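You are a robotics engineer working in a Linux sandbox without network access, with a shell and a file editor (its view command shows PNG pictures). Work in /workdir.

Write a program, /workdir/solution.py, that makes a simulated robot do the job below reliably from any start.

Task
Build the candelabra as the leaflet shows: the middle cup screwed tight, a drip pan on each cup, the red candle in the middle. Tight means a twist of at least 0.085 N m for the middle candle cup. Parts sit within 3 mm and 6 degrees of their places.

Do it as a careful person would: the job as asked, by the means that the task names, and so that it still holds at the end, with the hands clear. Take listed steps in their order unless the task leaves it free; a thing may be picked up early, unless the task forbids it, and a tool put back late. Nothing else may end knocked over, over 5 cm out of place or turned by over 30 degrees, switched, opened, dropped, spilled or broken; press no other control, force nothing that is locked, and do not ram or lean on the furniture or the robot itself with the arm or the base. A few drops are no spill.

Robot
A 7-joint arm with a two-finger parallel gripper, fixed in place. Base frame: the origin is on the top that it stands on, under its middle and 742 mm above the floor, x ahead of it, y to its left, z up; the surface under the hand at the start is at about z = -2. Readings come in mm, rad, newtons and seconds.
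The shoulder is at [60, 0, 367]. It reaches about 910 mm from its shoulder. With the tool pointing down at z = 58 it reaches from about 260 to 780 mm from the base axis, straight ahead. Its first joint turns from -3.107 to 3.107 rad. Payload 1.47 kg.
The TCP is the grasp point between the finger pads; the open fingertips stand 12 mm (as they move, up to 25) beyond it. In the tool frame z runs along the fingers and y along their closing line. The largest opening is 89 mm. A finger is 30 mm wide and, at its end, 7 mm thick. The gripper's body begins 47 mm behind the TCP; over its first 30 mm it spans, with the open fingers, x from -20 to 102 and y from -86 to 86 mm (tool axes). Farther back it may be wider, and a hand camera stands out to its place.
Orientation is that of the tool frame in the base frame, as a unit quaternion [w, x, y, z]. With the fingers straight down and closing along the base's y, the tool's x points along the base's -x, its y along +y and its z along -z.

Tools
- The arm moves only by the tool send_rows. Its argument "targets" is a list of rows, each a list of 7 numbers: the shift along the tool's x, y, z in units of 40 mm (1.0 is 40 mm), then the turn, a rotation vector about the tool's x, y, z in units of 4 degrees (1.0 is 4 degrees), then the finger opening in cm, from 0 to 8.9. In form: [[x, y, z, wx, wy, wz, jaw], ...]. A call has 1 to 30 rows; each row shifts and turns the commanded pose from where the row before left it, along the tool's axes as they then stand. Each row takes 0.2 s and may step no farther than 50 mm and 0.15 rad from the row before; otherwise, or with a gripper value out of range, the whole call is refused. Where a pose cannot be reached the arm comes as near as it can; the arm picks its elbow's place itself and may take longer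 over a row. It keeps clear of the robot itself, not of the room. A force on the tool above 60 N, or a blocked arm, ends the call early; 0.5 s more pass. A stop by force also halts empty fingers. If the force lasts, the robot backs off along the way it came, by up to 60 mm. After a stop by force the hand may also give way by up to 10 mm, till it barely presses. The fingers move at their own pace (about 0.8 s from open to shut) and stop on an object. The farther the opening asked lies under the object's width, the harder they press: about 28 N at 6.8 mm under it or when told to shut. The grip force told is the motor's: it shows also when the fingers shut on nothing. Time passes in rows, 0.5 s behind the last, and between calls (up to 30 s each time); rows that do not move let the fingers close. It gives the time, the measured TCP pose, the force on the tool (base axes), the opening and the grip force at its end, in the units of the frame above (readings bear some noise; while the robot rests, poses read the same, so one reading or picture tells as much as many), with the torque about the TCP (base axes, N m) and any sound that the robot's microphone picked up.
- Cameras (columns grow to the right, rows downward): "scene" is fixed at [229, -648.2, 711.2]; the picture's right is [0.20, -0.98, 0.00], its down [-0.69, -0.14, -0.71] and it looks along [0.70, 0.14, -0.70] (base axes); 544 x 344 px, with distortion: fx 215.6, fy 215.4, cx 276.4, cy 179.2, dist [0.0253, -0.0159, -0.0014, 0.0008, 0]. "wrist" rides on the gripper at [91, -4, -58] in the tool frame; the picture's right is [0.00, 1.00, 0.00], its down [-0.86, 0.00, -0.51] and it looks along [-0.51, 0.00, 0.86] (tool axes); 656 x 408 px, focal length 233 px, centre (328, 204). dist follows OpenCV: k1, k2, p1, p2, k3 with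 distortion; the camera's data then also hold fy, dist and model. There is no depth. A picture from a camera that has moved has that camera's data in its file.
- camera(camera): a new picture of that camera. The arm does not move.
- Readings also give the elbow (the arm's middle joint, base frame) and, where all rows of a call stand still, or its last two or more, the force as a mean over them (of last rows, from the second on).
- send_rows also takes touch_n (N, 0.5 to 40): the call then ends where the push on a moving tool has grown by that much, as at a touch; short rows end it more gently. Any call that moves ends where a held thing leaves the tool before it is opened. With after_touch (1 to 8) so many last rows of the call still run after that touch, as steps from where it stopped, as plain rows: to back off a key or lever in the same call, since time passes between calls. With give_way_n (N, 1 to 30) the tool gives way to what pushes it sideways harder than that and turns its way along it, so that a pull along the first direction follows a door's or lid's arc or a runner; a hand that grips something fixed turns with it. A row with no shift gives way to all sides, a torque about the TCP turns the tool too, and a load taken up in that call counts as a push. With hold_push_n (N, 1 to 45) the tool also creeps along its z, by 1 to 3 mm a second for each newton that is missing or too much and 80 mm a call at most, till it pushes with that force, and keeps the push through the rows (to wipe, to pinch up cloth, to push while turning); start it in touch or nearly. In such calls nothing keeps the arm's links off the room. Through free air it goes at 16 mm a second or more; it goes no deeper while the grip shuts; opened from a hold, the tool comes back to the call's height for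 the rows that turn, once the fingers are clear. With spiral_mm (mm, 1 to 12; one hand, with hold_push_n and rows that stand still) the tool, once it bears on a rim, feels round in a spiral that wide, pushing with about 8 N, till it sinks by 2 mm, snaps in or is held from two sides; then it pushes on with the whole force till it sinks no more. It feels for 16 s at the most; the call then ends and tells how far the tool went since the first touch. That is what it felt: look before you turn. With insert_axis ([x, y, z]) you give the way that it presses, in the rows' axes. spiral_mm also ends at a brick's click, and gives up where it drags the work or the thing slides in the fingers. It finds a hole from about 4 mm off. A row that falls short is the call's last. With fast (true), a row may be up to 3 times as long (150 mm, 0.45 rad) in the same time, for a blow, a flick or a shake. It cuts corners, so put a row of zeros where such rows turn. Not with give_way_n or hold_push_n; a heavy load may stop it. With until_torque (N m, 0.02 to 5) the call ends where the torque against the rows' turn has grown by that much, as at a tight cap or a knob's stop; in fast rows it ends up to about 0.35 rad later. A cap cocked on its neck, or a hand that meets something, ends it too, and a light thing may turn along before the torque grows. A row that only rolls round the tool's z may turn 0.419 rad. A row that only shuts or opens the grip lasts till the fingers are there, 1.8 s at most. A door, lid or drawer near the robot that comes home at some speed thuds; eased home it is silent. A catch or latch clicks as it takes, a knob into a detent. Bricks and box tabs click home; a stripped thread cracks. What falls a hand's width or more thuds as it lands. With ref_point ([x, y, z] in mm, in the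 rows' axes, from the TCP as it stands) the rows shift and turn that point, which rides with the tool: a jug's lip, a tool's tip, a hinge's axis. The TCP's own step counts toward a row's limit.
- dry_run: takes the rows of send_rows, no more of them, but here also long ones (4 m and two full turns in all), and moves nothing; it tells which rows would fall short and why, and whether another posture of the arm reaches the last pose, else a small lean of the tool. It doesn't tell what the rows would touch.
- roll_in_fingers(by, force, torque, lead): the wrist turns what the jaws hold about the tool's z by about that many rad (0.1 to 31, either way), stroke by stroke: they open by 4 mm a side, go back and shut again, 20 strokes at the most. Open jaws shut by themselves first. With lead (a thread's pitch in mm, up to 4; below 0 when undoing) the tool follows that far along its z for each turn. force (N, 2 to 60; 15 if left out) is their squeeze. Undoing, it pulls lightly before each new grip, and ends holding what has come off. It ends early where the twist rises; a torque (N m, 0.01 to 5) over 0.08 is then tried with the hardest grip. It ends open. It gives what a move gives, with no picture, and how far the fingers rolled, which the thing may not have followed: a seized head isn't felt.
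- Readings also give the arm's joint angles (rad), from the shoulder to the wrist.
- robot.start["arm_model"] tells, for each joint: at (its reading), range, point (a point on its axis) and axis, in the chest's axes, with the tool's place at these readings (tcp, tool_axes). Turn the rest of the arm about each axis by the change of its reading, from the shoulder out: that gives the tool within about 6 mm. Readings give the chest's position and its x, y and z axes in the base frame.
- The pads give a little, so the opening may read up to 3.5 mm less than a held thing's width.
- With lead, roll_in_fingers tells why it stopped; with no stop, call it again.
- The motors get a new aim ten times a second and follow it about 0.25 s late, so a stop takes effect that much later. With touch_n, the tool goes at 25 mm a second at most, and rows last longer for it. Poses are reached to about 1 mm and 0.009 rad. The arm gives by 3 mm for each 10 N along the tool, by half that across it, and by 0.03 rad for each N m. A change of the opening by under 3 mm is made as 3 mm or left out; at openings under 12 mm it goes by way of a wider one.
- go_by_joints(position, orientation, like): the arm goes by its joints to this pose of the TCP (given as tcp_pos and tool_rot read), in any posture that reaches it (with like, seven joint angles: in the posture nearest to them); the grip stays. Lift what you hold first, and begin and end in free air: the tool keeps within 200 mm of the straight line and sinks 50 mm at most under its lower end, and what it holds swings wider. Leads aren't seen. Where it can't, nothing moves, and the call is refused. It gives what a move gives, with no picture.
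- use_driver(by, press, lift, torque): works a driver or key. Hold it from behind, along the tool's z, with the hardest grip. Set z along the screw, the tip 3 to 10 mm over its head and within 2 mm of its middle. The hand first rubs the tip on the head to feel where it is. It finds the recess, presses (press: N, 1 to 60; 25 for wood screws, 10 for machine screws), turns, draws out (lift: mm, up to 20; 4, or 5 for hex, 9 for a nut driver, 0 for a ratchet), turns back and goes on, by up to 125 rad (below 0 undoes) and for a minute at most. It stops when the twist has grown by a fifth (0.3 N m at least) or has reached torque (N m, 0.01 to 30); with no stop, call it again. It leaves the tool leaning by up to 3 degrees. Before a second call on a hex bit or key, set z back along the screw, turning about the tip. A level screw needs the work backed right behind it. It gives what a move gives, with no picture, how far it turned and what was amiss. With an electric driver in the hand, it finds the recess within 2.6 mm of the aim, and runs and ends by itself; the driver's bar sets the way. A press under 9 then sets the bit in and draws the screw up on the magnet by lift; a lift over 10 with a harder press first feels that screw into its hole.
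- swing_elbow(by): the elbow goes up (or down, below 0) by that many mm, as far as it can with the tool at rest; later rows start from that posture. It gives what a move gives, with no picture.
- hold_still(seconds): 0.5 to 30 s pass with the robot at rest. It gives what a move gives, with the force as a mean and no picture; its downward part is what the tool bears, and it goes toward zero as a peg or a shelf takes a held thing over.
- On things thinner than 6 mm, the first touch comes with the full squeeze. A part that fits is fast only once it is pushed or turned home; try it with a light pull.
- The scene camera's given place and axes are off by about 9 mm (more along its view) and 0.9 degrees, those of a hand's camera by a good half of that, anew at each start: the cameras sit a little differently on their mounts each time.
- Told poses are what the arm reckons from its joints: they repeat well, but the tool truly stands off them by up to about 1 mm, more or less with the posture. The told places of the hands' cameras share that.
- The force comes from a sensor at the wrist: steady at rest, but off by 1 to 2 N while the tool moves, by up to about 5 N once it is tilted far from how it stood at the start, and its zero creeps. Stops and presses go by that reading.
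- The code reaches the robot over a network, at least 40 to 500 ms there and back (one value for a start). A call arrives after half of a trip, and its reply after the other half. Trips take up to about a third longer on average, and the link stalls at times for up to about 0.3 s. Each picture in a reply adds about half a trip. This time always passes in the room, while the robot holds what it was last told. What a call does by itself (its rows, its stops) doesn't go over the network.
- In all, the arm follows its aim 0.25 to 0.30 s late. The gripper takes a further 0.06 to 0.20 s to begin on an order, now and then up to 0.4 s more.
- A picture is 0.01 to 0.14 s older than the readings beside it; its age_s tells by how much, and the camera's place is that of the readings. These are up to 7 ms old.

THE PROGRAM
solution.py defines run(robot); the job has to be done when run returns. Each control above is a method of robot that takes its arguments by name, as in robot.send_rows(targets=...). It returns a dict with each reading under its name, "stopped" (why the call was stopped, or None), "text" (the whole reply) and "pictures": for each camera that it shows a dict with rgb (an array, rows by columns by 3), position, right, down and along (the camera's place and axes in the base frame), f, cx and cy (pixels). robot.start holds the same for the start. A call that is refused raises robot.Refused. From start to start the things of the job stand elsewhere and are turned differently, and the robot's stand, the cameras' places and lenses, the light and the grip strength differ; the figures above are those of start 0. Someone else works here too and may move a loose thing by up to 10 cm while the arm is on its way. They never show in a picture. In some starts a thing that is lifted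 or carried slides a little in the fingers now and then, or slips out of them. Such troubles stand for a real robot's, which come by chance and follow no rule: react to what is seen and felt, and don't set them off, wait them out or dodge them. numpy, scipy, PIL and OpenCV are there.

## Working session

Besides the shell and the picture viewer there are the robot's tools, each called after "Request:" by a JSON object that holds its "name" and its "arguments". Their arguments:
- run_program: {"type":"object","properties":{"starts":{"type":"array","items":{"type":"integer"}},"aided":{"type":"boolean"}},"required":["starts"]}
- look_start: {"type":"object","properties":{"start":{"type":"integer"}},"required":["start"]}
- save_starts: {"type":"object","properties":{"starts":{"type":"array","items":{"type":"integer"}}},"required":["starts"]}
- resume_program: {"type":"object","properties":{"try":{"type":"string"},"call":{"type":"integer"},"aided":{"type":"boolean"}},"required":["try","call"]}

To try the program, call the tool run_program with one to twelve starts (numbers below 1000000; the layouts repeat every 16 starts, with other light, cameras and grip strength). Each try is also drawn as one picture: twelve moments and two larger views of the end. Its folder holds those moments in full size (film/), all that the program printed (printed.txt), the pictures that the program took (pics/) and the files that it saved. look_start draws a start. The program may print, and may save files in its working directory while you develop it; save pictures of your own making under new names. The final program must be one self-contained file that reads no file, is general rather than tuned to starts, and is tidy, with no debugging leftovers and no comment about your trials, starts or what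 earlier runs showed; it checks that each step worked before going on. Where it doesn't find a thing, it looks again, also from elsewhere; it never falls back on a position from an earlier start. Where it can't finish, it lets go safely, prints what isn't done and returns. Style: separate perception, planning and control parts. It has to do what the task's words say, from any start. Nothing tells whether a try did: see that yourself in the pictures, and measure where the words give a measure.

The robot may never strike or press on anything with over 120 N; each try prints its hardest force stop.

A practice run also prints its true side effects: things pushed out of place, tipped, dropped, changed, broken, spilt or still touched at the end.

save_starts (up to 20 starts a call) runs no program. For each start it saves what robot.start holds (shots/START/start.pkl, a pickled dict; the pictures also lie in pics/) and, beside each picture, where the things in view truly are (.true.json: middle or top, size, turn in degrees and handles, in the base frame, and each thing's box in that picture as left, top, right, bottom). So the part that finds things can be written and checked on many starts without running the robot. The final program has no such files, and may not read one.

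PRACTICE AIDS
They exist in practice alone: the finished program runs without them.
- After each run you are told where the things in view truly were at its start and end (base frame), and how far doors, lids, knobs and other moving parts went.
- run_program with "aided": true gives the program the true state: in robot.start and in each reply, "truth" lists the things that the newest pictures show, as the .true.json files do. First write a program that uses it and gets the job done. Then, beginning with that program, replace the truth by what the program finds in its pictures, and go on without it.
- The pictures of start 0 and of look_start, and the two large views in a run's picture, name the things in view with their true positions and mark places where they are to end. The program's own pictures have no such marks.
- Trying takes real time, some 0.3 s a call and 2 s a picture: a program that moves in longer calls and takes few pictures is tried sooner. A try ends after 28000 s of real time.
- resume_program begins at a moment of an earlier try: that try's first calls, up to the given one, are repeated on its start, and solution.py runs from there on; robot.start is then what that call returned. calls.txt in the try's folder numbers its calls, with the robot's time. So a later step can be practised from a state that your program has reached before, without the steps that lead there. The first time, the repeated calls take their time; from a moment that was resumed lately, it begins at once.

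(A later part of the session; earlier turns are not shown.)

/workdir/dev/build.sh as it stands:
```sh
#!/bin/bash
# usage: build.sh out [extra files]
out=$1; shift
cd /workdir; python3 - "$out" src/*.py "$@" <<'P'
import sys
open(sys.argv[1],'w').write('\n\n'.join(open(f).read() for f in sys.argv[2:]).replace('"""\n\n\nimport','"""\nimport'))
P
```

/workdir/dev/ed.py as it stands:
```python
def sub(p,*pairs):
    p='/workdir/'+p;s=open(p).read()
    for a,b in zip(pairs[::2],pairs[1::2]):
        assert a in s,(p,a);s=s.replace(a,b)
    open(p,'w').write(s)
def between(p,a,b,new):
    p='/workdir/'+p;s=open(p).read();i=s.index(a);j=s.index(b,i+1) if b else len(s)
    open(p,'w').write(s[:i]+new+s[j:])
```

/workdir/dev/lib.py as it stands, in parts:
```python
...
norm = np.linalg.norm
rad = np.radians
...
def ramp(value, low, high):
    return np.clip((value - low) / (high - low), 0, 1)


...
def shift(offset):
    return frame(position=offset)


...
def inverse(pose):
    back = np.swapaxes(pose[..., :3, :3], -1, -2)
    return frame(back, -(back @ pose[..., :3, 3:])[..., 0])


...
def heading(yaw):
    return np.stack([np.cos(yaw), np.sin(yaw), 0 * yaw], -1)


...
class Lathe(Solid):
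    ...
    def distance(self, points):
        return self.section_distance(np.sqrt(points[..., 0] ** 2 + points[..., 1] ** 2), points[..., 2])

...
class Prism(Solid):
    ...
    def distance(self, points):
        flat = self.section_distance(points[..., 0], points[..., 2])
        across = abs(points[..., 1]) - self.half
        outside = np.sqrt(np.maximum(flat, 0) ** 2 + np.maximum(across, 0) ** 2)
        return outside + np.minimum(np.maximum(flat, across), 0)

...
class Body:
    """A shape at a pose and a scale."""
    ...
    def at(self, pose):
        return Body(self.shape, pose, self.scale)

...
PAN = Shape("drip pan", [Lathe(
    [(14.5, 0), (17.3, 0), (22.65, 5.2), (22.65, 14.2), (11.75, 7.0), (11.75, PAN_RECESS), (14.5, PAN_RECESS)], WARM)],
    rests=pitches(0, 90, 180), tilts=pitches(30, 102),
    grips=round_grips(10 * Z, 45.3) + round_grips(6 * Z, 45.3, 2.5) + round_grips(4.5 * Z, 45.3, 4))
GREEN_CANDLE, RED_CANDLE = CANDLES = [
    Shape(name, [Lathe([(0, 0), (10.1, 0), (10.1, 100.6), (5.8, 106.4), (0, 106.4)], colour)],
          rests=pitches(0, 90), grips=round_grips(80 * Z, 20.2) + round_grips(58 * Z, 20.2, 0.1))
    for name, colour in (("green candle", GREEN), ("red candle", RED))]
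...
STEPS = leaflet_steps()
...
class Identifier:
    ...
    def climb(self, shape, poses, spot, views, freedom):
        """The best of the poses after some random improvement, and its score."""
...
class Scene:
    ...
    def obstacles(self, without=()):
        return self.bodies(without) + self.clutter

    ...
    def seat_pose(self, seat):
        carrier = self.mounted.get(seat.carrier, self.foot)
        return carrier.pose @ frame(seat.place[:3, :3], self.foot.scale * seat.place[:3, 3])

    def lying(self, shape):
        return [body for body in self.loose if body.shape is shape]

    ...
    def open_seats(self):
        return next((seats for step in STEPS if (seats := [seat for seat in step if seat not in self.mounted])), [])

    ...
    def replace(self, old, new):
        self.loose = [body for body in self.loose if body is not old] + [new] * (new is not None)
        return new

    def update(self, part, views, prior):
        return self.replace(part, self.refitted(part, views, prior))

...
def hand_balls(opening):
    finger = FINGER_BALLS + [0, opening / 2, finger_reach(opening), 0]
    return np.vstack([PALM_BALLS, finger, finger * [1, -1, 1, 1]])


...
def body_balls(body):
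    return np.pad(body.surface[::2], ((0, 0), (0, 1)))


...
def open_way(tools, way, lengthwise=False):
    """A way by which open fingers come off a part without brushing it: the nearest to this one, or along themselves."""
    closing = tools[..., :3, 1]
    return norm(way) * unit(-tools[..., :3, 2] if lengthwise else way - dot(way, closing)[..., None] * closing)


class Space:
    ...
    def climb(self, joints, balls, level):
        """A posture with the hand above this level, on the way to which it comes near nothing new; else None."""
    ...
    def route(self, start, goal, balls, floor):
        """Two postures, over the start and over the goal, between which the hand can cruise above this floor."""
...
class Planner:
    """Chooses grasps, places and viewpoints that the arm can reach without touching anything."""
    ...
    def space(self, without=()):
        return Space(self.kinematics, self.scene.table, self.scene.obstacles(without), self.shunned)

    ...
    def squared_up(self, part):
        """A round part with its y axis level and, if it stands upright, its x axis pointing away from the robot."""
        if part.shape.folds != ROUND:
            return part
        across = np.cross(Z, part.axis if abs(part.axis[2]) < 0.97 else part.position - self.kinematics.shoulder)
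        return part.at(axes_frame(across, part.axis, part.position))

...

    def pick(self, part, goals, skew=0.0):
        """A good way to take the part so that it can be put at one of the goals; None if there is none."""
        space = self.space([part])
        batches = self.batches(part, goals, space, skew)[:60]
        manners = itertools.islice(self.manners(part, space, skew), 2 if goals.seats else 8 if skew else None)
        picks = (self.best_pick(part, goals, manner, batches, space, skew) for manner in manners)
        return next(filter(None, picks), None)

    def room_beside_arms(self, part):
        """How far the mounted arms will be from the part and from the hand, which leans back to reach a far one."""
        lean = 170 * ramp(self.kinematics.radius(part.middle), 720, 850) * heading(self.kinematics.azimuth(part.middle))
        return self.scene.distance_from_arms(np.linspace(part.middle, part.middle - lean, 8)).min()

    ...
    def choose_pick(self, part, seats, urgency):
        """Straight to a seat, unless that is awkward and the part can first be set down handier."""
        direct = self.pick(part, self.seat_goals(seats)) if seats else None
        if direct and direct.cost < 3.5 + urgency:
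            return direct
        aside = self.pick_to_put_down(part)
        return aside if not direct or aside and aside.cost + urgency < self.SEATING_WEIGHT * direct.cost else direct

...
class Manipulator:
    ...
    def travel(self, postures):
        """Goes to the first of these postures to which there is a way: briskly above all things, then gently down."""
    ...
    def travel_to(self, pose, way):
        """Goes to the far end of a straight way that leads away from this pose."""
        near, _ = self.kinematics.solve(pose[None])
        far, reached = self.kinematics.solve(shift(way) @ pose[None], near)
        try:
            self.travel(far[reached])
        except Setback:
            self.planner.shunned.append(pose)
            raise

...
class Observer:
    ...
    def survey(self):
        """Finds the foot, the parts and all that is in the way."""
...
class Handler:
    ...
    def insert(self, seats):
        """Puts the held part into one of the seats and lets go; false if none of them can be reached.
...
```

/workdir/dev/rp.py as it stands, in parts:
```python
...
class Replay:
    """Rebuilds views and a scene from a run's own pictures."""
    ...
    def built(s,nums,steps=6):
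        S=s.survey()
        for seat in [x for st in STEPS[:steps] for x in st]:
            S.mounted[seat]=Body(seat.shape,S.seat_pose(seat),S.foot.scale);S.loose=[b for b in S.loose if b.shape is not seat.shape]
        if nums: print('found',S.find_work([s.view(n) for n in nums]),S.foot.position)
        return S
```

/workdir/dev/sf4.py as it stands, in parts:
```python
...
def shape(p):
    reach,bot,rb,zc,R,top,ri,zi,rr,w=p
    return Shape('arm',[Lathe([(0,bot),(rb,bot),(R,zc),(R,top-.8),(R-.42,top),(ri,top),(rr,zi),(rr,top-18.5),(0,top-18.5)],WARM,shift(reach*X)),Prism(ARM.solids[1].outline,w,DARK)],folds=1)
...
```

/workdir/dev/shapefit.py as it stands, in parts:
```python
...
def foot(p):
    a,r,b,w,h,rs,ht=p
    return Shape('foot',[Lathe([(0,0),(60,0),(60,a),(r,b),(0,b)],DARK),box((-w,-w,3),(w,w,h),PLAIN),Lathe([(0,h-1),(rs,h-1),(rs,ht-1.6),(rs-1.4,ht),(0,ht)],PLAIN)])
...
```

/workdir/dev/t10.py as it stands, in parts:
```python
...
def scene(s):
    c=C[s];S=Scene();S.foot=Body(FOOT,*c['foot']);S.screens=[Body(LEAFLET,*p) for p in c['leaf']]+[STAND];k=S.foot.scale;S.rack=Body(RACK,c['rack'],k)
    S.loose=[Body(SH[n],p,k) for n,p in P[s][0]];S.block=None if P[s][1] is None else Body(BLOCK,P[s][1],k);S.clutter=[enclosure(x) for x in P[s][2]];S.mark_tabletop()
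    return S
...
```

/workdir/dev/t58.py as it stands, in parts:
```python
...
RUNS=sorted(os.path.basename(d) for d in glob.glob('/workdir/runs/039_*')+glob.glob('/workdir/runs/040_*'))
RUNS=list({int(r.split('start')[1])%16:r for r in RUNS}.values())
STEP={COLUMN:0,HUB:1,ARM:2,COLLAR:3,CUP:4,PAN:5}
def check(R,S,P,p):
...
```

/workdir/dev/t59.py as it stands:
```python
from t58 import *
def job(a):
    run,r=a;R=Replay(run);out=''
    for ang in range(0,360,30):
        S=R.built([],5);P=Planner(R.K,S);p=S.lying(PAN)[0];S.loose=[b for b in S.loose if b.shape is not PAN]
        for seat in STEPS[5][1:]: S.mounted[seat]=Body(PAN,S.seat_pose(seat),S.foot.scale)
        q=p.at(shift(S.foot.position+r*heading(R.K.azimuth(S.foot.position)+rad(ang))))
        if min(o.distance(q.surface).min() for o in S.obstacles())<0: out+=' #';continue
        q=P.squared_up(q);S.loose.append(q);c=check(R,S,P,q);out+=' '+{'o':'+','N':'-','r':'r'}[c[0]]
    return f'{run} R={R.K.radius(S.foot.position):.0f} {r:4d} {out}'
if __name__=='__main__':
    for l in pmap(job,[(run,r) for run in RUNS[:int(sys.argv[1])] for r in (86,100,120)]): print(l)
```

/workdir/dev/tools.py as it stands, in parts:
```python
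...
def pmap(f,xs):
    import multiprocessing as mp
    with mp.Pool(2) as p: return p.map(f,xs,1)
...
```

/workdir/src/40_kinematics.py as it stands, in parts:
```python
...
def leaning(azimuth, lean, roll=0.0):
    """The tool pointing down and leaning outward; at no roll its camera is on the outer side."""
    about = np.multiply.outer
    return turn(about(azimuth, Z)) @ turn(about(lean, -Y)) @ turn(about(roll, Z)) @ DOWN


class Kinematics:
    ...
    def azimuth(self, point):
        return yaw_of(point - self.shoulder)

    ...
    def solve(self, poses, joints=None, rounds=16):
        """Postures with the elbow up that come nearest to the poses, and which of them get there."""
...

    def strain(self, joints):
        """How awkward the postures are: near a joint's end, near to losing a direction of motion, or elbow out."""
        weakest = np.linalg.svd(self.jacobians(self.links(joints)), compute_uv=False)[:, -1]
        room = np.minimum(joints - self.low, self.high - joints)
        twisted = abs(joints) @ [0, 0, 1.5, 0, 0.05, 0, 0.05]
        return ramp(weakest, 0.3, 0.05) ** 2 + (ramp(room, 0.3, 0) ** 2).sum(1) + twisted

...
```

```bash
cd /workdir/dev && cat > t60.py <<'E'
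from t58 import *
def job(a):
    run,r,ang=a;R=Replay(run);K=R.K
    S=R.built([],5);P=Planner(R.K,S);p=S.lying(PAN)[0];S.loose=[b for b in S.loose if b.shape is not PAN]
    for seat in STEPS[5][1:]: S.mounted[seat]=Body(PAN,S.seat_pose(seat),S.foot.scale)
    q=p.at(shift(S.foot.position+r*heading(R.K.azimuth(S.foot.position)+rad(ang))))
    p=P.squared_up(q);S.loose.append(p);out=[str(a)]
    for k in range(4):
        pick=P.choose_pick(p,S.open_seats(),3)
        if not pick: out.append('none');continue
        tool=pick.pose@pick.grasp;way=open_way(tool,pick.manner.way,pick.manner.lengthwise)
        n,_=K.solve(tool[None]);far,ok=K.solve(shift(way)@tool[None],n)
        home=K.solve((shift([450,0,400])@leaning(0,0))[None])[0][0];w=p.scale*pick.grip.width
        b1=hand_balls(round(w+pick.manner.room));r1=P.space().route(home,far[0],b1,S.skyline)
        far2,ok2=K.solve(shift(pick.manner.way)@tool[None],n);b2=np.vstack([hand_balls(round(w)),body_balls(p.at(inverse(tool)@pick.pose))])
        r2=P.space([p]).route(far2[0],home,b2,S.skyline)
        out.append(f'  z {tool[:3,2]} way {pick.manner.way} {pick.manner.lengthwise} {far[0]} {ok[0]} {bool(r1)} {bool(r2)} climb {P.space().climb(far[0],b1,S.skyline+15) is not None} {P.space([p]).climb(far2[0],b2,S.skyline+15) is not None}')
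        if ok[0] and r1 and r2: break
        P.shunned.append(tool)
    return '\n'.join(out)
if __name__=='__main__':
    for l in pmap(job,[('039_start55',86,210),('039_start55',100,180),('039_start55',120,180),('039_start55',120,240),('040_start72',120,90),('040_start72',120,120),('039_start57',86,90),('039_start58',100,120),('039_start58',100,180),('039_start58',120,210)]): print(l)
E
time timeout 570 python3 t60.py
```

```text
('039_start55', 86, 210)
  z [ 0.32  0.39 -0.87] way [-19.23 -42.72  37.48] False [-0.24  0.15 -0.    2.92  1.89  0.49  0.15] True False False climb False False
  z [ 0.32  0.39 -0.87] way [-19.23 -42.72  37.48] False [-0.24  0.15 -0.    2.92  1.89  0.49  0.15] True False False climb False False
  z [ 0.32  0.39 -0.87] way [-19.23 -42.72  37.48] False [-0.24  0.15 -0.    2.92  1.89  0.49  0.15] True False False climb False False
  z [ 0.32  0.39 -0.87] way [-19.23 -42.72  37.48] False [-0.24  0.15 -0.    2.92  1.89  0.49  0.15] True False False climb False False
('039_start55', 100, 180)
  z [ 0.22  0.84 -0.5 ] way [-45.27 -12.09  37.48] False [-0.27  0.5  -0.37  2.73  1.28  1.19  3.02] False True True climb True True
  z [ 0.22  0.84 -0.5 ] way [-45.27 -12.09  37.48] False [-0.26  0.5  -0.39  2.73  1.27  1.2   3.02] False True True climb True True
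  z [ 0.22  0.84 -0.5 ] way [-45.27 -12.09  37.48] False [-0.26  0.5  -0.39  2.73  1.27  1.2   3.02] False True True climb True True
  z [ 0.22  0.84 -0.5 ] way [-45.27 -12.09  37.48] False [-0.26  0.5  -0.39  2.73  1.27  1.2   3.02] False True True climb True True
('039_start55', 120, 180)
  z [ 0.    0.87 -0.5 ] way [-45.27 -12.09  37.48] False [ 0.22  0.64 -0.74  2.64  1.21  1.43  2.98] False True True climb True True
  z [ 0.22  0.84 -0.5 ] way [-45.27 -12.09  37.48] False [-0.34  0.49 -0.36  2.76  1.23  1.17  2.99] False True True climb True True
  z [ 0.    0.87 -0.5 ] way [-45.27 -12.09  37.48] False [ 0.22  0.64 -0.74  2.64  1.21  1.43  2.98] False True True climb True True
  z [ 0.22  0.84 -0.5 ] way [-45.27 -12.09  37.48] False [-0.34  0.49 -0.36  2.76  1.23  1.17  2.99] False True True climb True True
('039_start55', 120, 240)
  z [ 0.29  0.41 -0.87] way [ 0.  0. 60.] False [-0.27  0.14  0.01  2.79  1.54  0.49  0.45] True True False climb True False
  z [ 0.39  0.32 -0.87] way [ 0.  0. 60.] False [-0.2   0.12  0.01  2.81  1.89  0.42  0.41] True False False climb False False
  z [ 0.29  0.41 -0.87] way [ 0.  0. 60.] False [-0.27  0.14  0.01  2.79  1.54  0.49  0.45] True True False climb True False
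  z [ 0.39  0.32 -0.87] way [ 0.  0. 60.] False [-0.2   0.12  0.01  2.81  1.89  0.42  0.41] True False False climb False False
('040_start72', 120, 90)
  z [-0.16 -0.85 -0.5 ] way [-46.71  -3.66  37.48] False [ 0.46  0.97 -0.06  1.53 -0.77  1.44  2.6 ] True False True climb False True
  z [-0.37 -0.78 -0.5 ] way [-46.71  -3.66  37.48] False [ 0.39  1.08 -0.05  1.33 -0.61  1.6   2.64] True True False climb False False
  z [ 0.53 -0.77 -0.34] way [-46.71  -3.66  37.48] False [ 0.69  0.79 -0.08  2.08 -1.43  1.18  2.85] True True True climb True True
('040_start72', 120, 120)
  z [ 0.28 -0.41 -0.87] way [ 0.  0. 60.] False [ 0.24  0.39 -0.06  2.38 -1.28  0.48 -0.79] True True False climb True False
  z [ 0.5   0.04 -0.87] way [ 0.  0. 60.] False [ 0.3   0.47 -0.27  2.69 -0.23 -0.55 -2.9 ] True True False climb True False
  z [ 0.29 -0.82 -0.5 ] way [ 0.  0. 60.] False [ 0.57  0.65 -0.06  2.16 -1.2   1.11  2.77] True False True climb False True
  z [ 0.17 -0.47 -0.87] way [ 0.  0. 60.] False [ 0.29  0.43 -0.05  2.32 -1.01  0.6  -0.75] True False False climb False False
('039_start57', 86, 90)
  z [ 0.02 -0.94 -0.34] way [-44.93 -13.27  37.48] False [ 0.77  0.92 -0.05  1.78 -0.78  1.5   2.78] True False True climb False True
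  z [ 0.27 -0.9  -0.34] way [-44.93 -13.27  37.48] False [ 0.86  0.84 -0.06  1.95 -0.94  1.38  2.81] True True True climb False True
('039_start58', 100, 120)
  z [ 0.66 -0.56 -0.5 ] way [-30.15 -35.86  37.48] False [ 1.32  0.86 -0.06  1.76 -0.94  1.27  2.62] True False True climb False True
  z [ 0.5  -0.71 -0.5 ] way [-30.15 -35.86  37.48] False [ 1.25  0.96 -0.06  1.56 -0.77  1.42  2.61] True False False climb False False
  z [ 0.78 -0.37 -0.5 ] way [-30.15 -35.86  37.48] False [ 1.37  0.77 -0.07  1.95 -1.15  1.13  2.67] True True True climb True True
('039_start58', 100, 180)
  z [ 0.38  0.32 -0.87] way [ 0.  0. 60.] False [ 0.7   0.48  0.    2.7  -0.   -0.56  0.  ] True False True climb False True
  z [ 0.13  0.11 -0.98] way [ 0.  0. 60.] False [ 0.52  0.37  0.11  2.52 -0.33  0.08 -2.89] True True True climb True True
('039_start58', 120, 210)
  z [ 0.5   0.02 -0.87] way [ 0.  0. 60.] False [ 1.23  0.53 -0.37  2.6   0.65 -0.37 -2.89] True False False climb False False
  z [ 0.34  0.37 -0.87] way [ 0.  0. 60.] False [ 0.16  0.49  0.26  2.68 -0.22 -0.5   2.9 ] True True False climb False False
  z [ 0.49 -0.11 -0.87] way [ 0.  0. 60.] False [ 1.66  0.66 -0.8   2.58  0.33 -0.12 -2.23] True False False climb False False
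  z [ 0.34  0.37 -0.87] way [ 0.  0. 60.] False [ 0.16  0.49  0.26  2.68 -0.22 -0.5   2.9 ] True True False climb False False
real	1m42.456s
user	3m2.965s
sys	0m3.963s
```

```bash
cd /workdir && python3 - <<'E'
import sys;sys.path.insert(0,'dev')
from ed import *
sub('src/44_grasps.py',"""        return next(filter(None, picks), None)
""","""        return next((pick for pick in picks if pick and self.has_headroom(part, pick, space)), None)
""","""    def pick(self, part, goals, skew=0.0):""",'''    def has_headroom(self, part, pick, space):
        """Whether the hand can come down to the part from above all things, and go up again with it."""
        tool, manner, width = pick.pose @ pick.grasp, pick.manner, part.scale * pick.grip.width
        coming = open_way(tool, manner.way, manner.lengthwise), hand_balls(width + manner.room)
        going = manner.way, np.vstack([hand_balls(width), body_balls(part.at(inverse(pick.grasp)))])
        return all(any(space.route(end, end, balls, self.scene.skyline) for end in self.kinematics.far_end(tool, way))
                   for way, balls in (coming, going))

    def pick(self, part, goals, skew=0.0):''')
sub('src/40_kinematics.py',"""    def strain(self""",'''    def far_end(self, pose, way):
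        """The postures, one or none, at the far end of a straight way that leads away from this pose."""
        far, reached = self.solve(shift(way) @ pose[None], self.solve(pose[None])[0])
        return far[reached]

    def strain(self''')
sub('src/50_manipulator.py',"""        near, _ = self.kinematics.solve(pose[None])
        far, reached = self.kinematics.solve(shift(way) @ pose[None], near)
        try:
            self.travel(far[reached])
""","""        try:
            self.travel(self.kinematics.far_end(pose, way))
""")
E
dev/build.sh dev/lib.py dev/debug.py && cd dev && time timeout 3000 python3 t59.py 4
```

```text
039_start55 R=340   86  - - - - - - - - - + + +
039_start55 R=340  100  + # - - # - + + - + + +
039_start55 R=340  120  + # - # # # + + + + + +
040_start72 R=486   86  # # # # # # # # # # # #
040_start72 R=486  100  - + + + + + # # + - - +
040_start72 R=486  120  + + + + + + # # + + + +
039_start57 R=401   86  + + + + + - - + - - + +
039_start57 R=401  100  + + + + + - - + + + + +
039_start57 R=401  120  + + + + + # + + + + + +
039_start58 R=538   86  # # # # # # # # # # # #
039_start58 R=538  100  + - + + + - + + - + + -
039_start58 R=538  120  + + + + + + + + + + + #
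real	7m12.750s
user	13m42.785s
sys	0m12.426s
```

```bash
cd /workdir/dev && cat > t61.py <<'E'
from t58 import *
def job(a):
    run,r,ang=a;R=Replay(run);K=R.K
    S=R.built([],5);P=Planner(R.K,S);p=S.lying(PAN)[0];S.loose=[b for b in S.loose if b.shape is not PAN]
    for seat in STEPS[5][1:]: S.mounted[seat]=Body(PAN,S.seat_pose(seat),S.foot.scale)
    q=p.at(shift(S.foot.position+r*heading(R.K.azimuth(S.foot.position)+rad(ang))))
    near=sorted((round(o.distance(q.surface).min()),o.shape.name[:8]) for o in S.obstacles([q]))[:4]
    p=P.squared_up(q);S.loose=[p]
    return a,near,check(R,S,P,p)
if __name__=='__main__':
    A=[('039_start55',86,a) for a in (0,30,60,90,120,150,180,210,240)]+[('039_start55',100,a) for a in (60,90,150,240)]+[('040_start72',100,a) for a in (0,270,300)]+[('039_start57',86,a) for a in (150,180,240,270)]+[('039_start58',100,a) for a in (30,150,240,330)]
    for l in pmap(job,A): print(*l)
E
time timeout 570 python3 t61.py
```

```text
('039_start55', 86, 0) [(2, 'foot'), (41, 'candle b'), (46, 'column'), (49, 'arm')] ok
('039_start55', 86, 30) [(2, 'foot'), (11, 'candle b'), (34, 'green ca'), (46, 'column')] ok
('039_start55', 86, 60) [(2, 'foot'), (34, 'candle b'), (46, 'column'), (47, 'green ca')] NONE
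('039_start55', 86, 90) [(2, 'foot'), (27, 'leaflet'), (46, 'column'), (49, 'arm')] NONE
('039_start55', 86, 120) [(2, 'foot'), (14, 'leaflet'), (46, 'column'), (57, 'hub')] NONE
('039_start55', 86, 150) [(2, 'foot'), (22, 'leaflet'), (46, 'column'), (49, 'arm')] NONE
('039_start55', 86, 180) [(2, 'foot'), (46, 'column'), (49, 'arm'), (52, 'leaflet')] NONE
('039_start55', 86, 210) [(2, 'foot'), (46, 'column'), (51, 'rack'), (57, 'hub')] NONE
('039_start55', 86, 240) [(2, 'foot'), (46, 'column'), (46, 'rack'), (49, 'arm')] NONE
('039_start55', 100, 60) [(16, 'foot'), (24, 'candle b'), (38, 'green ca'), (51, 'arm')] NONE
('039_start55', 100, 90) [(15, 'leaflet'), (16, 'foot'), (51, 'arm'), (60, 'column')] NONE
('039_start55', 100, 150) [(9, 'leaflet'), (16, 'foot'), (51, 'arm'), (60, 'column')] NONE
('039_start55', 100, 240) [(16, 'foot'), (33, 'rack'), (51, 'arm'), (60, 'column')] NONE
('040_start72', 100, 0) [(11, 'foot'), (51, 'arm'), (55, 'rack'), (58, 'column')] NONE
('040_start72', 100, 270) [(11, 'foot'), (51, 'arm'), (58, 'column'), (66, 'hub')] NONE
('040_start72', 100, 300) [(11, 'foot'), (52, 'rack'), (53, 'arm'), (58, 'column')] NONE
('039_start57', 86, 150) [(6, 'foot'), (32, 'candle b'), (44, 'red cand'), (48, 'arm')] ok
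('039_start57', 86, 180) [(6, 'foot'), (46, 'arm'), (48, 'column'), (49, 'candle b')] NONE
('039_start57', 86, 240) [(6, 'foot'), (48, 'arm'), (48, 'column'), (57, 'hub')] NONE
('039_start57', 86, 270) [(6, 'foot'), (46, 'arm'), (48, 'column'), (57, 'hub')] NONE
('039_start58', 100, 30) [(14, 'foot'), (53, 'arm'), (59, 'column'), (66, 'hub')] NONE
('039_start58', 100, 150) [(14, 'foot'), (51, 'arm'), (59, 'column'), (66, 'hub')] NONE
('039_start58', 100, 240) [(14, 'foot'), (51, 'arm'), (59, 'column'), (66, 'hub')] NONE
('039_start58', 100, 330) [(14, 'foot'), (18, 'rack'), (51, 'arm'), (59, 'column')] NONE
real	3m21.771s
user	6m25.100s
sys	0m6.766s
```

```bash
cd /workdir/dev && cat > t62.py <<'E'
from t58 import *
STEP.update({GREEN_CANDLE:6,RED_CANDLE:7})
def job(run):
    R=Replay(run);S0=R.survey();out=[];j3=0
    for b in S0.loose:
        S=R.built([],STEP[b.shape]);P=Planner(R.K,S);p=min(S.lying(b.shape),key=lambda q:norm(q.middle-b.middle));q=S.replace(p,P.squared_up(p))
        pick=P.choose_pick(q,S.open_seats(),1)
        if not pick: out.append(f'{b.shape.name}:NONE{P.room_beside_arms(q):.0f}');continue
        j=R.K.solve((pick.pose@pick.grasp)[None])[0][0]
        if not pick.goals.seats: out.append(b.shape.name+':aside')
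        if abs(j[2])>.12: out.append(f'{b.shape.name}:j3 {j[2]:.2f} {pick.cost:.1f}')
    return run,out
if __name__=='__main__':
    for l in pmap(job,RUNS): print(*l)
E
time timeout 570 python3 t62.py
```

```text
039_start55 ['middle cup:aside']
040_start72 ['green candle:aside', 'arm:aside', 'middle cup:aside', 'arm:j3 0.13 2.8', 'arm:aside']
039_start57 ['arm:j3 -0.16 4.3', 'middle cup:aside', 'arm:aside', 'arm:aside', 'arm:aside']
039_start58 ['arm:aside', 'middle cup:aside', 'arm:aside', 'arm:j3 -0.14 15.6', 'arm:aside', 'arm:j3 0.39 6.9']
039_start59 ['arm:aside', 'arm:j3 -0.18 10.1', 'middle cup:aside', 'arm:aside']
040_start76 ['middle cup:aside', 'arm:aside', 'arm:j3 0.12 9.0', 'arm:aside', 'arm:j3 -0.13 9.9', 'arm:aside', 'arm:j3 0.17 20.6', 'arm:aside']
039_start61 ['arm:aside', 'arm:j3 0.20 10.9', 'column:j3 -0.14 2.2', 'arm:aside', 'middle cup:aside', 'arm:aside', 'arm:j3 0.15 7.2', 'drip pan:j3 -0.17 3.6']
040_start78 ['arm:aside', 'middle cup:aside', 'arm:j3 -0.17 3.9', 'arm:aside', 'arm:aside']
039_start63 ['middle cup:aside', 'middle cup:j3 -0.16 9.2', 'arm:j3 -0.40 3.5', 'arm:aside', 'arm:aside', 'arm:aside']
039_start64 ['arm:aside', 'arm:aside', 'arm:aside', 'middle cup:aside', 'middle cup:j3 0.25 5.2', 'drip pan:NONE24', 'drip pan:j3 0.17 4.0']
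039_start65 ['collar:aside', 'arm:aside', 'arm:aside', 'middle cup:aside', 'arm:j3 0.30 3.7']
040_start82 ['arm:aside', 'arm:aside', 'arm:j3 -0.16 9.2', 'arm:aside', 'arm:j3 -0.19 14.8', 'arm:aside']
040_start83 ['arm:aside', 'arm:j3 0.19 3.9', 'middle cup:aside', 'arm:aside']
040_start84 ['arm:aside', 'arm:j3 -0.14 16.0', 'arm:aside', 'arm:j3 -0.14 19.0', 'arm:aside', 'middle cup:aside']
040_start85 ['collar:j3 0.19 4.0', 'arm:aside', 'arm:j3 -0.28 43.3', 'arm:aside', 'arm:aside', 'middle cup:aside', 'middle cup:j3 0.14 5.4', 'arm:aside']
040_start86 ['arm:aside', 'arm:j3 -0.38 17.1', 'middle cup:aside', 'arm:j3 0.34 3.8']
real	3m9.252s
user	5m49.448s
sys	0m19.816s
```

```bash
cd /workdir && python3 - <<'E'
import sys;sys.path.insert(0,'dev')
from ed import *
sub('src/40_kinematics.py',"twisted = abs(joints) @ [0, 0, 1.5, 0, 0.05, 0, 0.05]","twisted = abs(joints) @ [0, 0, 1.5, 0, 0.05, 0, 0.05] + 1.5 * ramp(abs(joints[:, 2]), 0.08, 0.2)")
E
dev/build.sh dev/lib.py dev/debug.py && dev/build.sh solution.py && awk 'length>120' solution.py | wc -l && python3 -c "import ast;ast.parse(open('solution.py').read())" && cp -r src dev/src_041 && cp solution.py dev/final_041.py
```

```text
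0
```

Request:
{"name": "run_program", "arguments": {"starts": [78,84]}}

```text
start 78: the program ran to its end; ended at 2502 s after 1380 calls; force stops 0; side effects: none; picture: runs/043_start78/film.png
truly, at the start (base frame, mm): candelabra foot middle [523.0, -1.0, 73.0], turned -137.0 degrees; wooden column middle [727.0, 102.0, 22.0], turned -41.0 degrees; brass hub middle [643.0, 139.0, 15.0], turned 160.0 degrees; candle arm middle [829.0, -108.0, 33.0], turned 74.0 degrees; candle arm middle [635.0, -273.0, 33.0], turned -44.0 degrees; candle arm middle [467.0, 231.0, 33.0], turned 146.0 degrees; candle arm middle [578.0, -76.0, 10.0], turned 23.0 degrees; flanged wooden collar middle [420.0, -56.0, 15.0], turned -127.0 degrees; drip pan middle [383.0, 154.0, 7.0], turned -46.0 degrees; green candle middle [273.0, 124.0, 64.0], turned 173.0 degrees; drip pan middle [394.0, 303.0, 7.0], turned 137.0 degrees; green candle middle [234.0, 156.0, 64.0], turned 8.0 degrees; drip pan middle [259.0, 379.0, 7.0], turned 108.0 degrees; green candle middle [196.0, 187.0, 64.0], turned 25.0 degrees; drip pan middle [235.0, 50.0, 7.0], turned 65.0 degrees; green candle middle [350.0, 62.0, 64.0], turned 53.0 degrees
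truly, at the end (base frame, mm): candelabra foot middle [523.0, -1.0, 73.0], turned -143.0 degrees; wooden column middle [523.0, -1.0, 39.0], turned 81.0 degrees; brass hub middle [523.0, -1.0, 77.0], turned 37.0 degrees; candle arm middle [471.0, -40.0, 97.0], turned -143.0 degrees; candle arm middle [563.0, -53.0, 97.0], turned -53.0 degrees; candle arm middle [484.0, 52.0, 94.0], turned 127.0 degrees; candle arm middle [576.0, 38.0, 94.0], turned 37.0 degrees; flanged wooden collar middle [523.0, -1.0, 118.0], turned -113.0 degrees; drip pan middle [524.0, -2.0, 176.0], turned -82.0 degrees; green candle middle [584.0, -79.0, 168.0], turned -1.0 degrees; drip pan middle [443.0, -60.0, 132.0], turned 90.0 degrees; green candle middle [463.0, 83.0, 164.0], turned -42.0 degrees; drip pan middle [463.0, 81.0, 128.0], turned 58.0 degrees; green candle middle [605.0, 62.0, 164.0], turned -23.0 degrees; drip pan middle [584.0, -80.0, 132.0], turned 116.0 degrees; green candle middle [442.0, -59.0, 168.0], turned 47.0 degrees
Trying again: the fingers missed the arm.
Trying again: the hand met something.
The candelabra is built, and each part was seen to sit in its place.

start 84: the program ran to its end; ended at 2439 s after 1155 calls; force stops 0; side effects: none; picture: runs/043_start84/film.png
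truly, at the start (base frame, mm): candelabra foot middle [577.0, -192.0, 64.0], turned 118.0 degrees; wooden column middle [630.0, 32.0, 17.0], turned 107.0 degrees; brass hub middle [527.0, -367.0, 11.0], turned 35.0 degrees; candle arm middle [868.0, -264.0, 27.0], turned 80.0 degrees; candle arm middle [688.0, -123.0, 27.0], turned -76.0 degrees; candle arm middle [611.0, -421.0, 24.0], turned 1.0 degrees; candle arm middle [742.0, -464.0, 27.0], turned -110.0 degrees; flanged wooden collar middle [395.0, -133.0, 11.0], turned 2.0 degrees; drip pan middle [513.0, 37.0, 4.0], turned -127.0 degrees; green candle middle [369.0, 28.0, 55.0], turned -43.0 degrees; drip pan middle [463.0, 108.0, 4.0], turned -135.0 degrees; green candle middle [399.0, -7.0, 55.0], turned -34.0 degrees; drip pan middle [378.0, 208.0, 4.0], turned 124.0 degrees; green candle middle [311.0, 96.0, 55.0], turned 47.0 degrees; drip pan middle [496.0, -304.0, 4.0], turned 152.0 degrees; green candle middle [428.0, -41.0, 55.0], turned 96.0 degrees
truly, at the end (base frame, mm): candelabra foot middle [579.0, -193.0, 64.0], turned 87.0 degrees; wooden column middle [579.0, -193.0, 33.0], turned -168.0 degrees; brass hub middle [579.0, -193.0, 68.0], turned -93.0 degrees; candle arm middle [638.0, -197.0, 83.0], turned -3.0 degrees; candle arm middle [576.0, -253.0, 83.0], turned -93.0 degrees; candle arm middle [582.0, -134.0, 86.0], turned 87.0 degrees; candle arm middle [520.0, -191.0, 86.0], turned 177.0 degrees; flanged wooden collar middle [579.0, -193.0, 105.0], turned -27.0 degrees; drip pan middle [671.0, -199.0, 114.0], turned -150.0 degrees; green candle middle [488.0, -191.0, 150.0], turned -52.0 degrees; drip pan middle [585.0, -102.0, 118.0], turned -138.0 degrees; green candle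 middle [672.0, -200.0, 147.0], turned -34.0 degrees; drip pan middle [574.0, -285.0, 114.0], turned 117.0 degrees; green candle middle [575.0, -287.0, 146.0], turned -128.0 degrees; drip pan middle [579.0, -193.0, 158.0], turned 170.0 degrees; green candle middle [586.0, -103.0, 150.0], turned 100.0 degrees
Trying again: the collar was moved.
The candelabra is built, and each part was seen to sit in its place.
```

```bash
cd /workdir; cat dev/ends.py; python3 dev/ends.py 043; grep -n -i "stop\|touch" runs/043_start78/calls.txt | head -20; sed -n 1,5p runs/043_start78/calls.txt | cut -c1-300
```

```text
import sys,cv2,glob,os,numpy as np
ims=[]
for d in sorted(glob.glob(f'/workdir/runs/{sys.argv[1]}_*')):
    fs=sorted(glob.glob(d+'/pics/*_wrist.png'),key=lambda f:int(os.path.basename(f).split('_')[0]))[-4:]
    import json
    fs.sort(key=lambda f:-json.load(open(f[:-4]+'.json'))['along'][2])
    for f in fs[:2]:
        im=cv2.imread(f)[55:315,198:458];im=cv2.resize((255*(im/255.)**.8).astype(np.uint8),(300,300),interpolation=cv2.INTER_CUBIC)
        cv2.putText(im,d.split('start')[1],(4,18),0,.6,(255,0,255),2);ims.append(im)
ims+=[ims[0]*0]*(-len(ims)%6)
cv2.imwrite('/workdir/dev/a.png',np.vstack([np.hstack(ims[i:i+6]) for i in range(0,len(ims),6)]))
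1 0.8 s send_rows
2 1.9 s send_rows
3 5.4 s go_by_joints
4 6.5 s hold_still
5 6.6 s camera
```

View /workdir/dev/a.png

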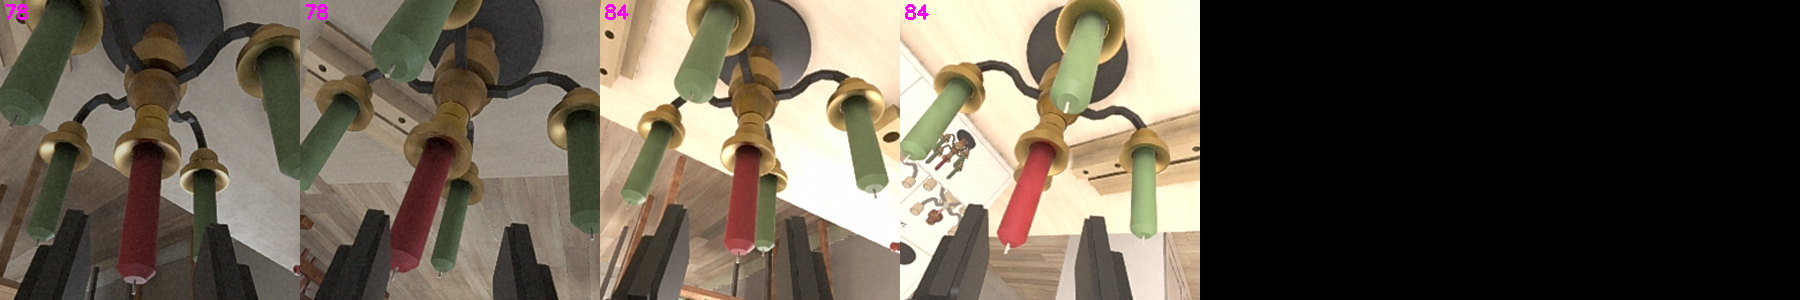

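```bash
cd /workdir; ls dev | tr '\n' ' '; ls runs/031_start46
```

```text
a.png b.png ba.pkl ba.py ba2.pkl ba2.py base.py build.sh cal.pkl data.py dbg.py debug.py e1.py e10.py e2.py e3.py e4.py e5.py e6.py e7.py e8.py e9.py ed.py ends.py final_039.py final_041.py fz.py holdset.pkl holdset.py lay.png lay.py lg.sh lib.py m_scene0.png m_scene1.png m_wrist0.png m_wrist1.png mont.py parts.pkl pm.py rp.py rp_039_start55.pkl rp_039_start56.pkl rp_039_start57.pkl rp_039_start58.pkl rp_039_start59.pkl rp_039_start60.pkl rp_039_start61.pkl rp_039_start62.pkl rp_039_start63.pkl rp_039_start64.pkl rp_039_start65.pkl rp_039_start66.pkl rp_040_start67.pkl rp_040_start68.pkl rp_040_start69.pkl rp_040_start70.pkl rp_040_start72.pkl rp_040_start76.pkl rp_040_start78.pkl rp_040_start82.pkl rp_040_start83.pkl rp_040_start84.pkl rp_040_start85.pkl rp_040_start86.pkl sf2.py sf3.py sf4.py shapefit.py show.py src_023 src_025 src_026 src_031 src_032 src_039 src_041 src_prewrap sum.py t1.py t10.py t11.py t12.py t13.py t14.py t15.py t16.py t17.py t18.py t19.py t2.py t20.py t21.py t22.py t23.py t3.py t4.py t45.py t46.py t47.py t48.py t49.py t5.py t50.py t51.py t52.py t53.py t54.py t55.py t56.py t57.py t58.py t59.py t6.py t60.py t61.py t62.py t7.py t8.py t9.py tools.py vv.py v
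```

View /workdir/runs/043_start78/film.png

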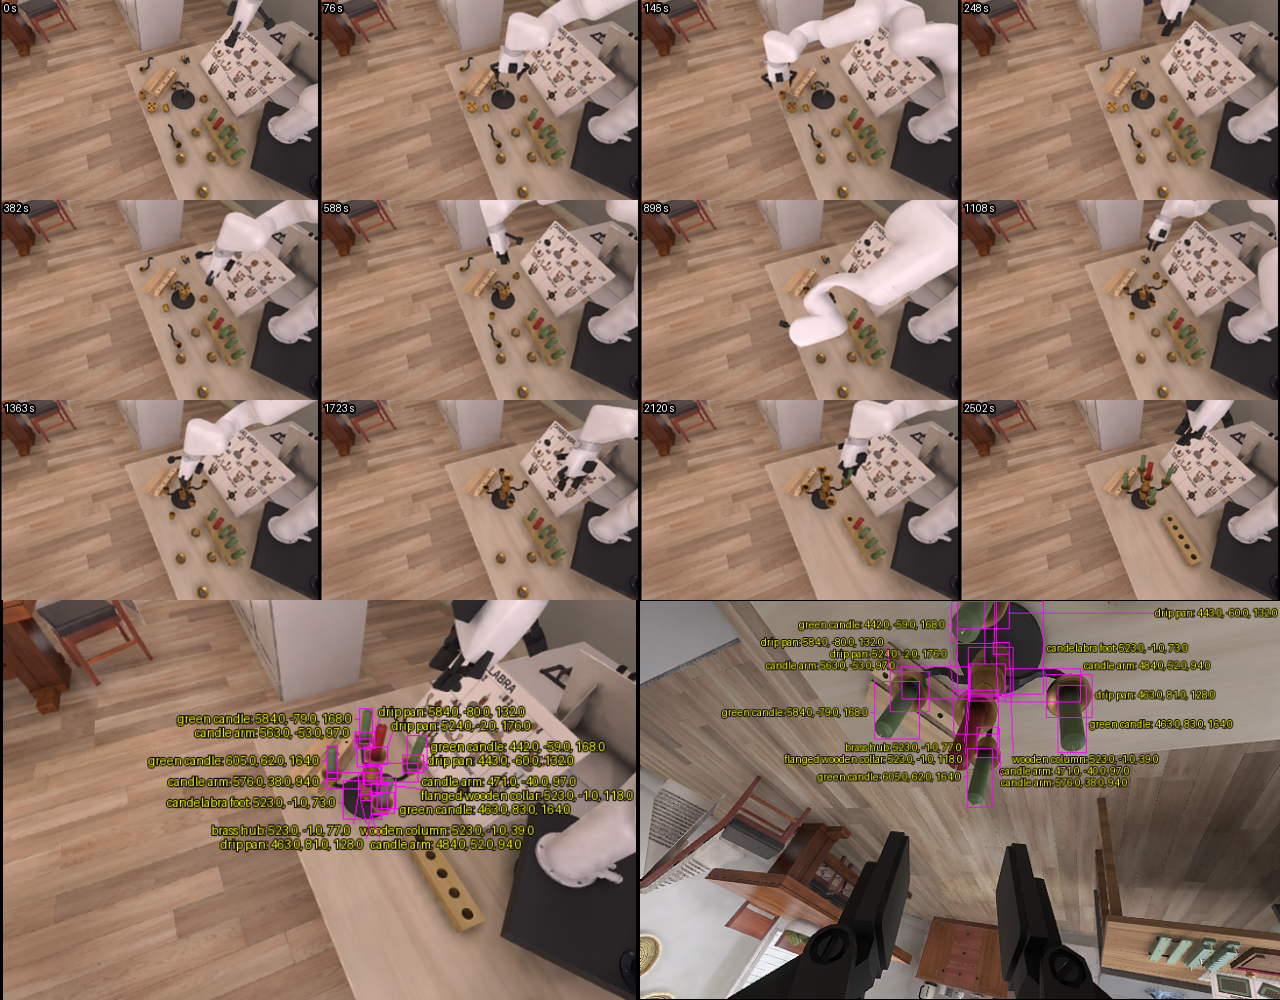

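```bash
cd /workdir; ls runs | head -60 | tr '\n' ' '; find runs -name "*.pkl" | head -30
```

```text
002_start1 003_start12 004_start12 005_start12 006_start5 007_start0 007_start1 007_start2 007_start3 007_start4 007_start5 007_start6 007_start7 008_start10 008_start11 008_start12 008_start13 008_start14 008_start15 008_start8 008_start9 009_start12 010_start3 010_start7 011_start3 012_start11 012_start3 012_start7 013_start11 014_start11 015_start11 016_start11 017_start7 018_start7 019_start7 020_start7 021_start11 022_start0 022_start7 023_start0 023_start4 023_start6 023_start7 024_start1 024_start10 024_start11 024_start12 024_start13 024_start14 024_start15 024_start2 024_start3 024_start5 024_start8 024_start9 025_start1 025_start13 025_start15 025_start16 025_start18 runs/007_start1/log.pkl
runs/008_start8/log.pkl
runs/011_start3/R.pkl
runs/024_start5/v/138.pkl
runs/024_start5/v/state730.pkl
runs/024_start5/v/state691.pkl
runs/024_start5/v/218.pkl
runs/024_start5/v/52.pkl
runs/024_start5/v/59.pkl
runs/024_start5/v/state1336.pkl
runs/024_start5/v/state851.pkl
runs/024_start5/v/206.pkl
runs/024_start5/v/176.pkl
runs/024_start5/v/43.pkl
runs/024_start5/v/224.pkl
runs/024_start5/v/124.pkl
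runs/024_start5/v/86.pkl
runs/024_start5/v/state1104.pkl
runs/024_start5/v/28.pkl
runs/024_start5/v/2.pkl
runs/024_start5/v/290.pkl
runs/024_start5/v/36.pkl
runs/024_start5/v/state659.pkl
runs/024_start5/v/245.pkl
runs/024_start5/v/33.pkl
runs/024_start5/v/83.pkl
runs/024_start5/v/120.pkl
runs/024_start5/v/248.pkl
runs/024_start5/v/211.pkl
runs/024_start5/v/121.pkl
```

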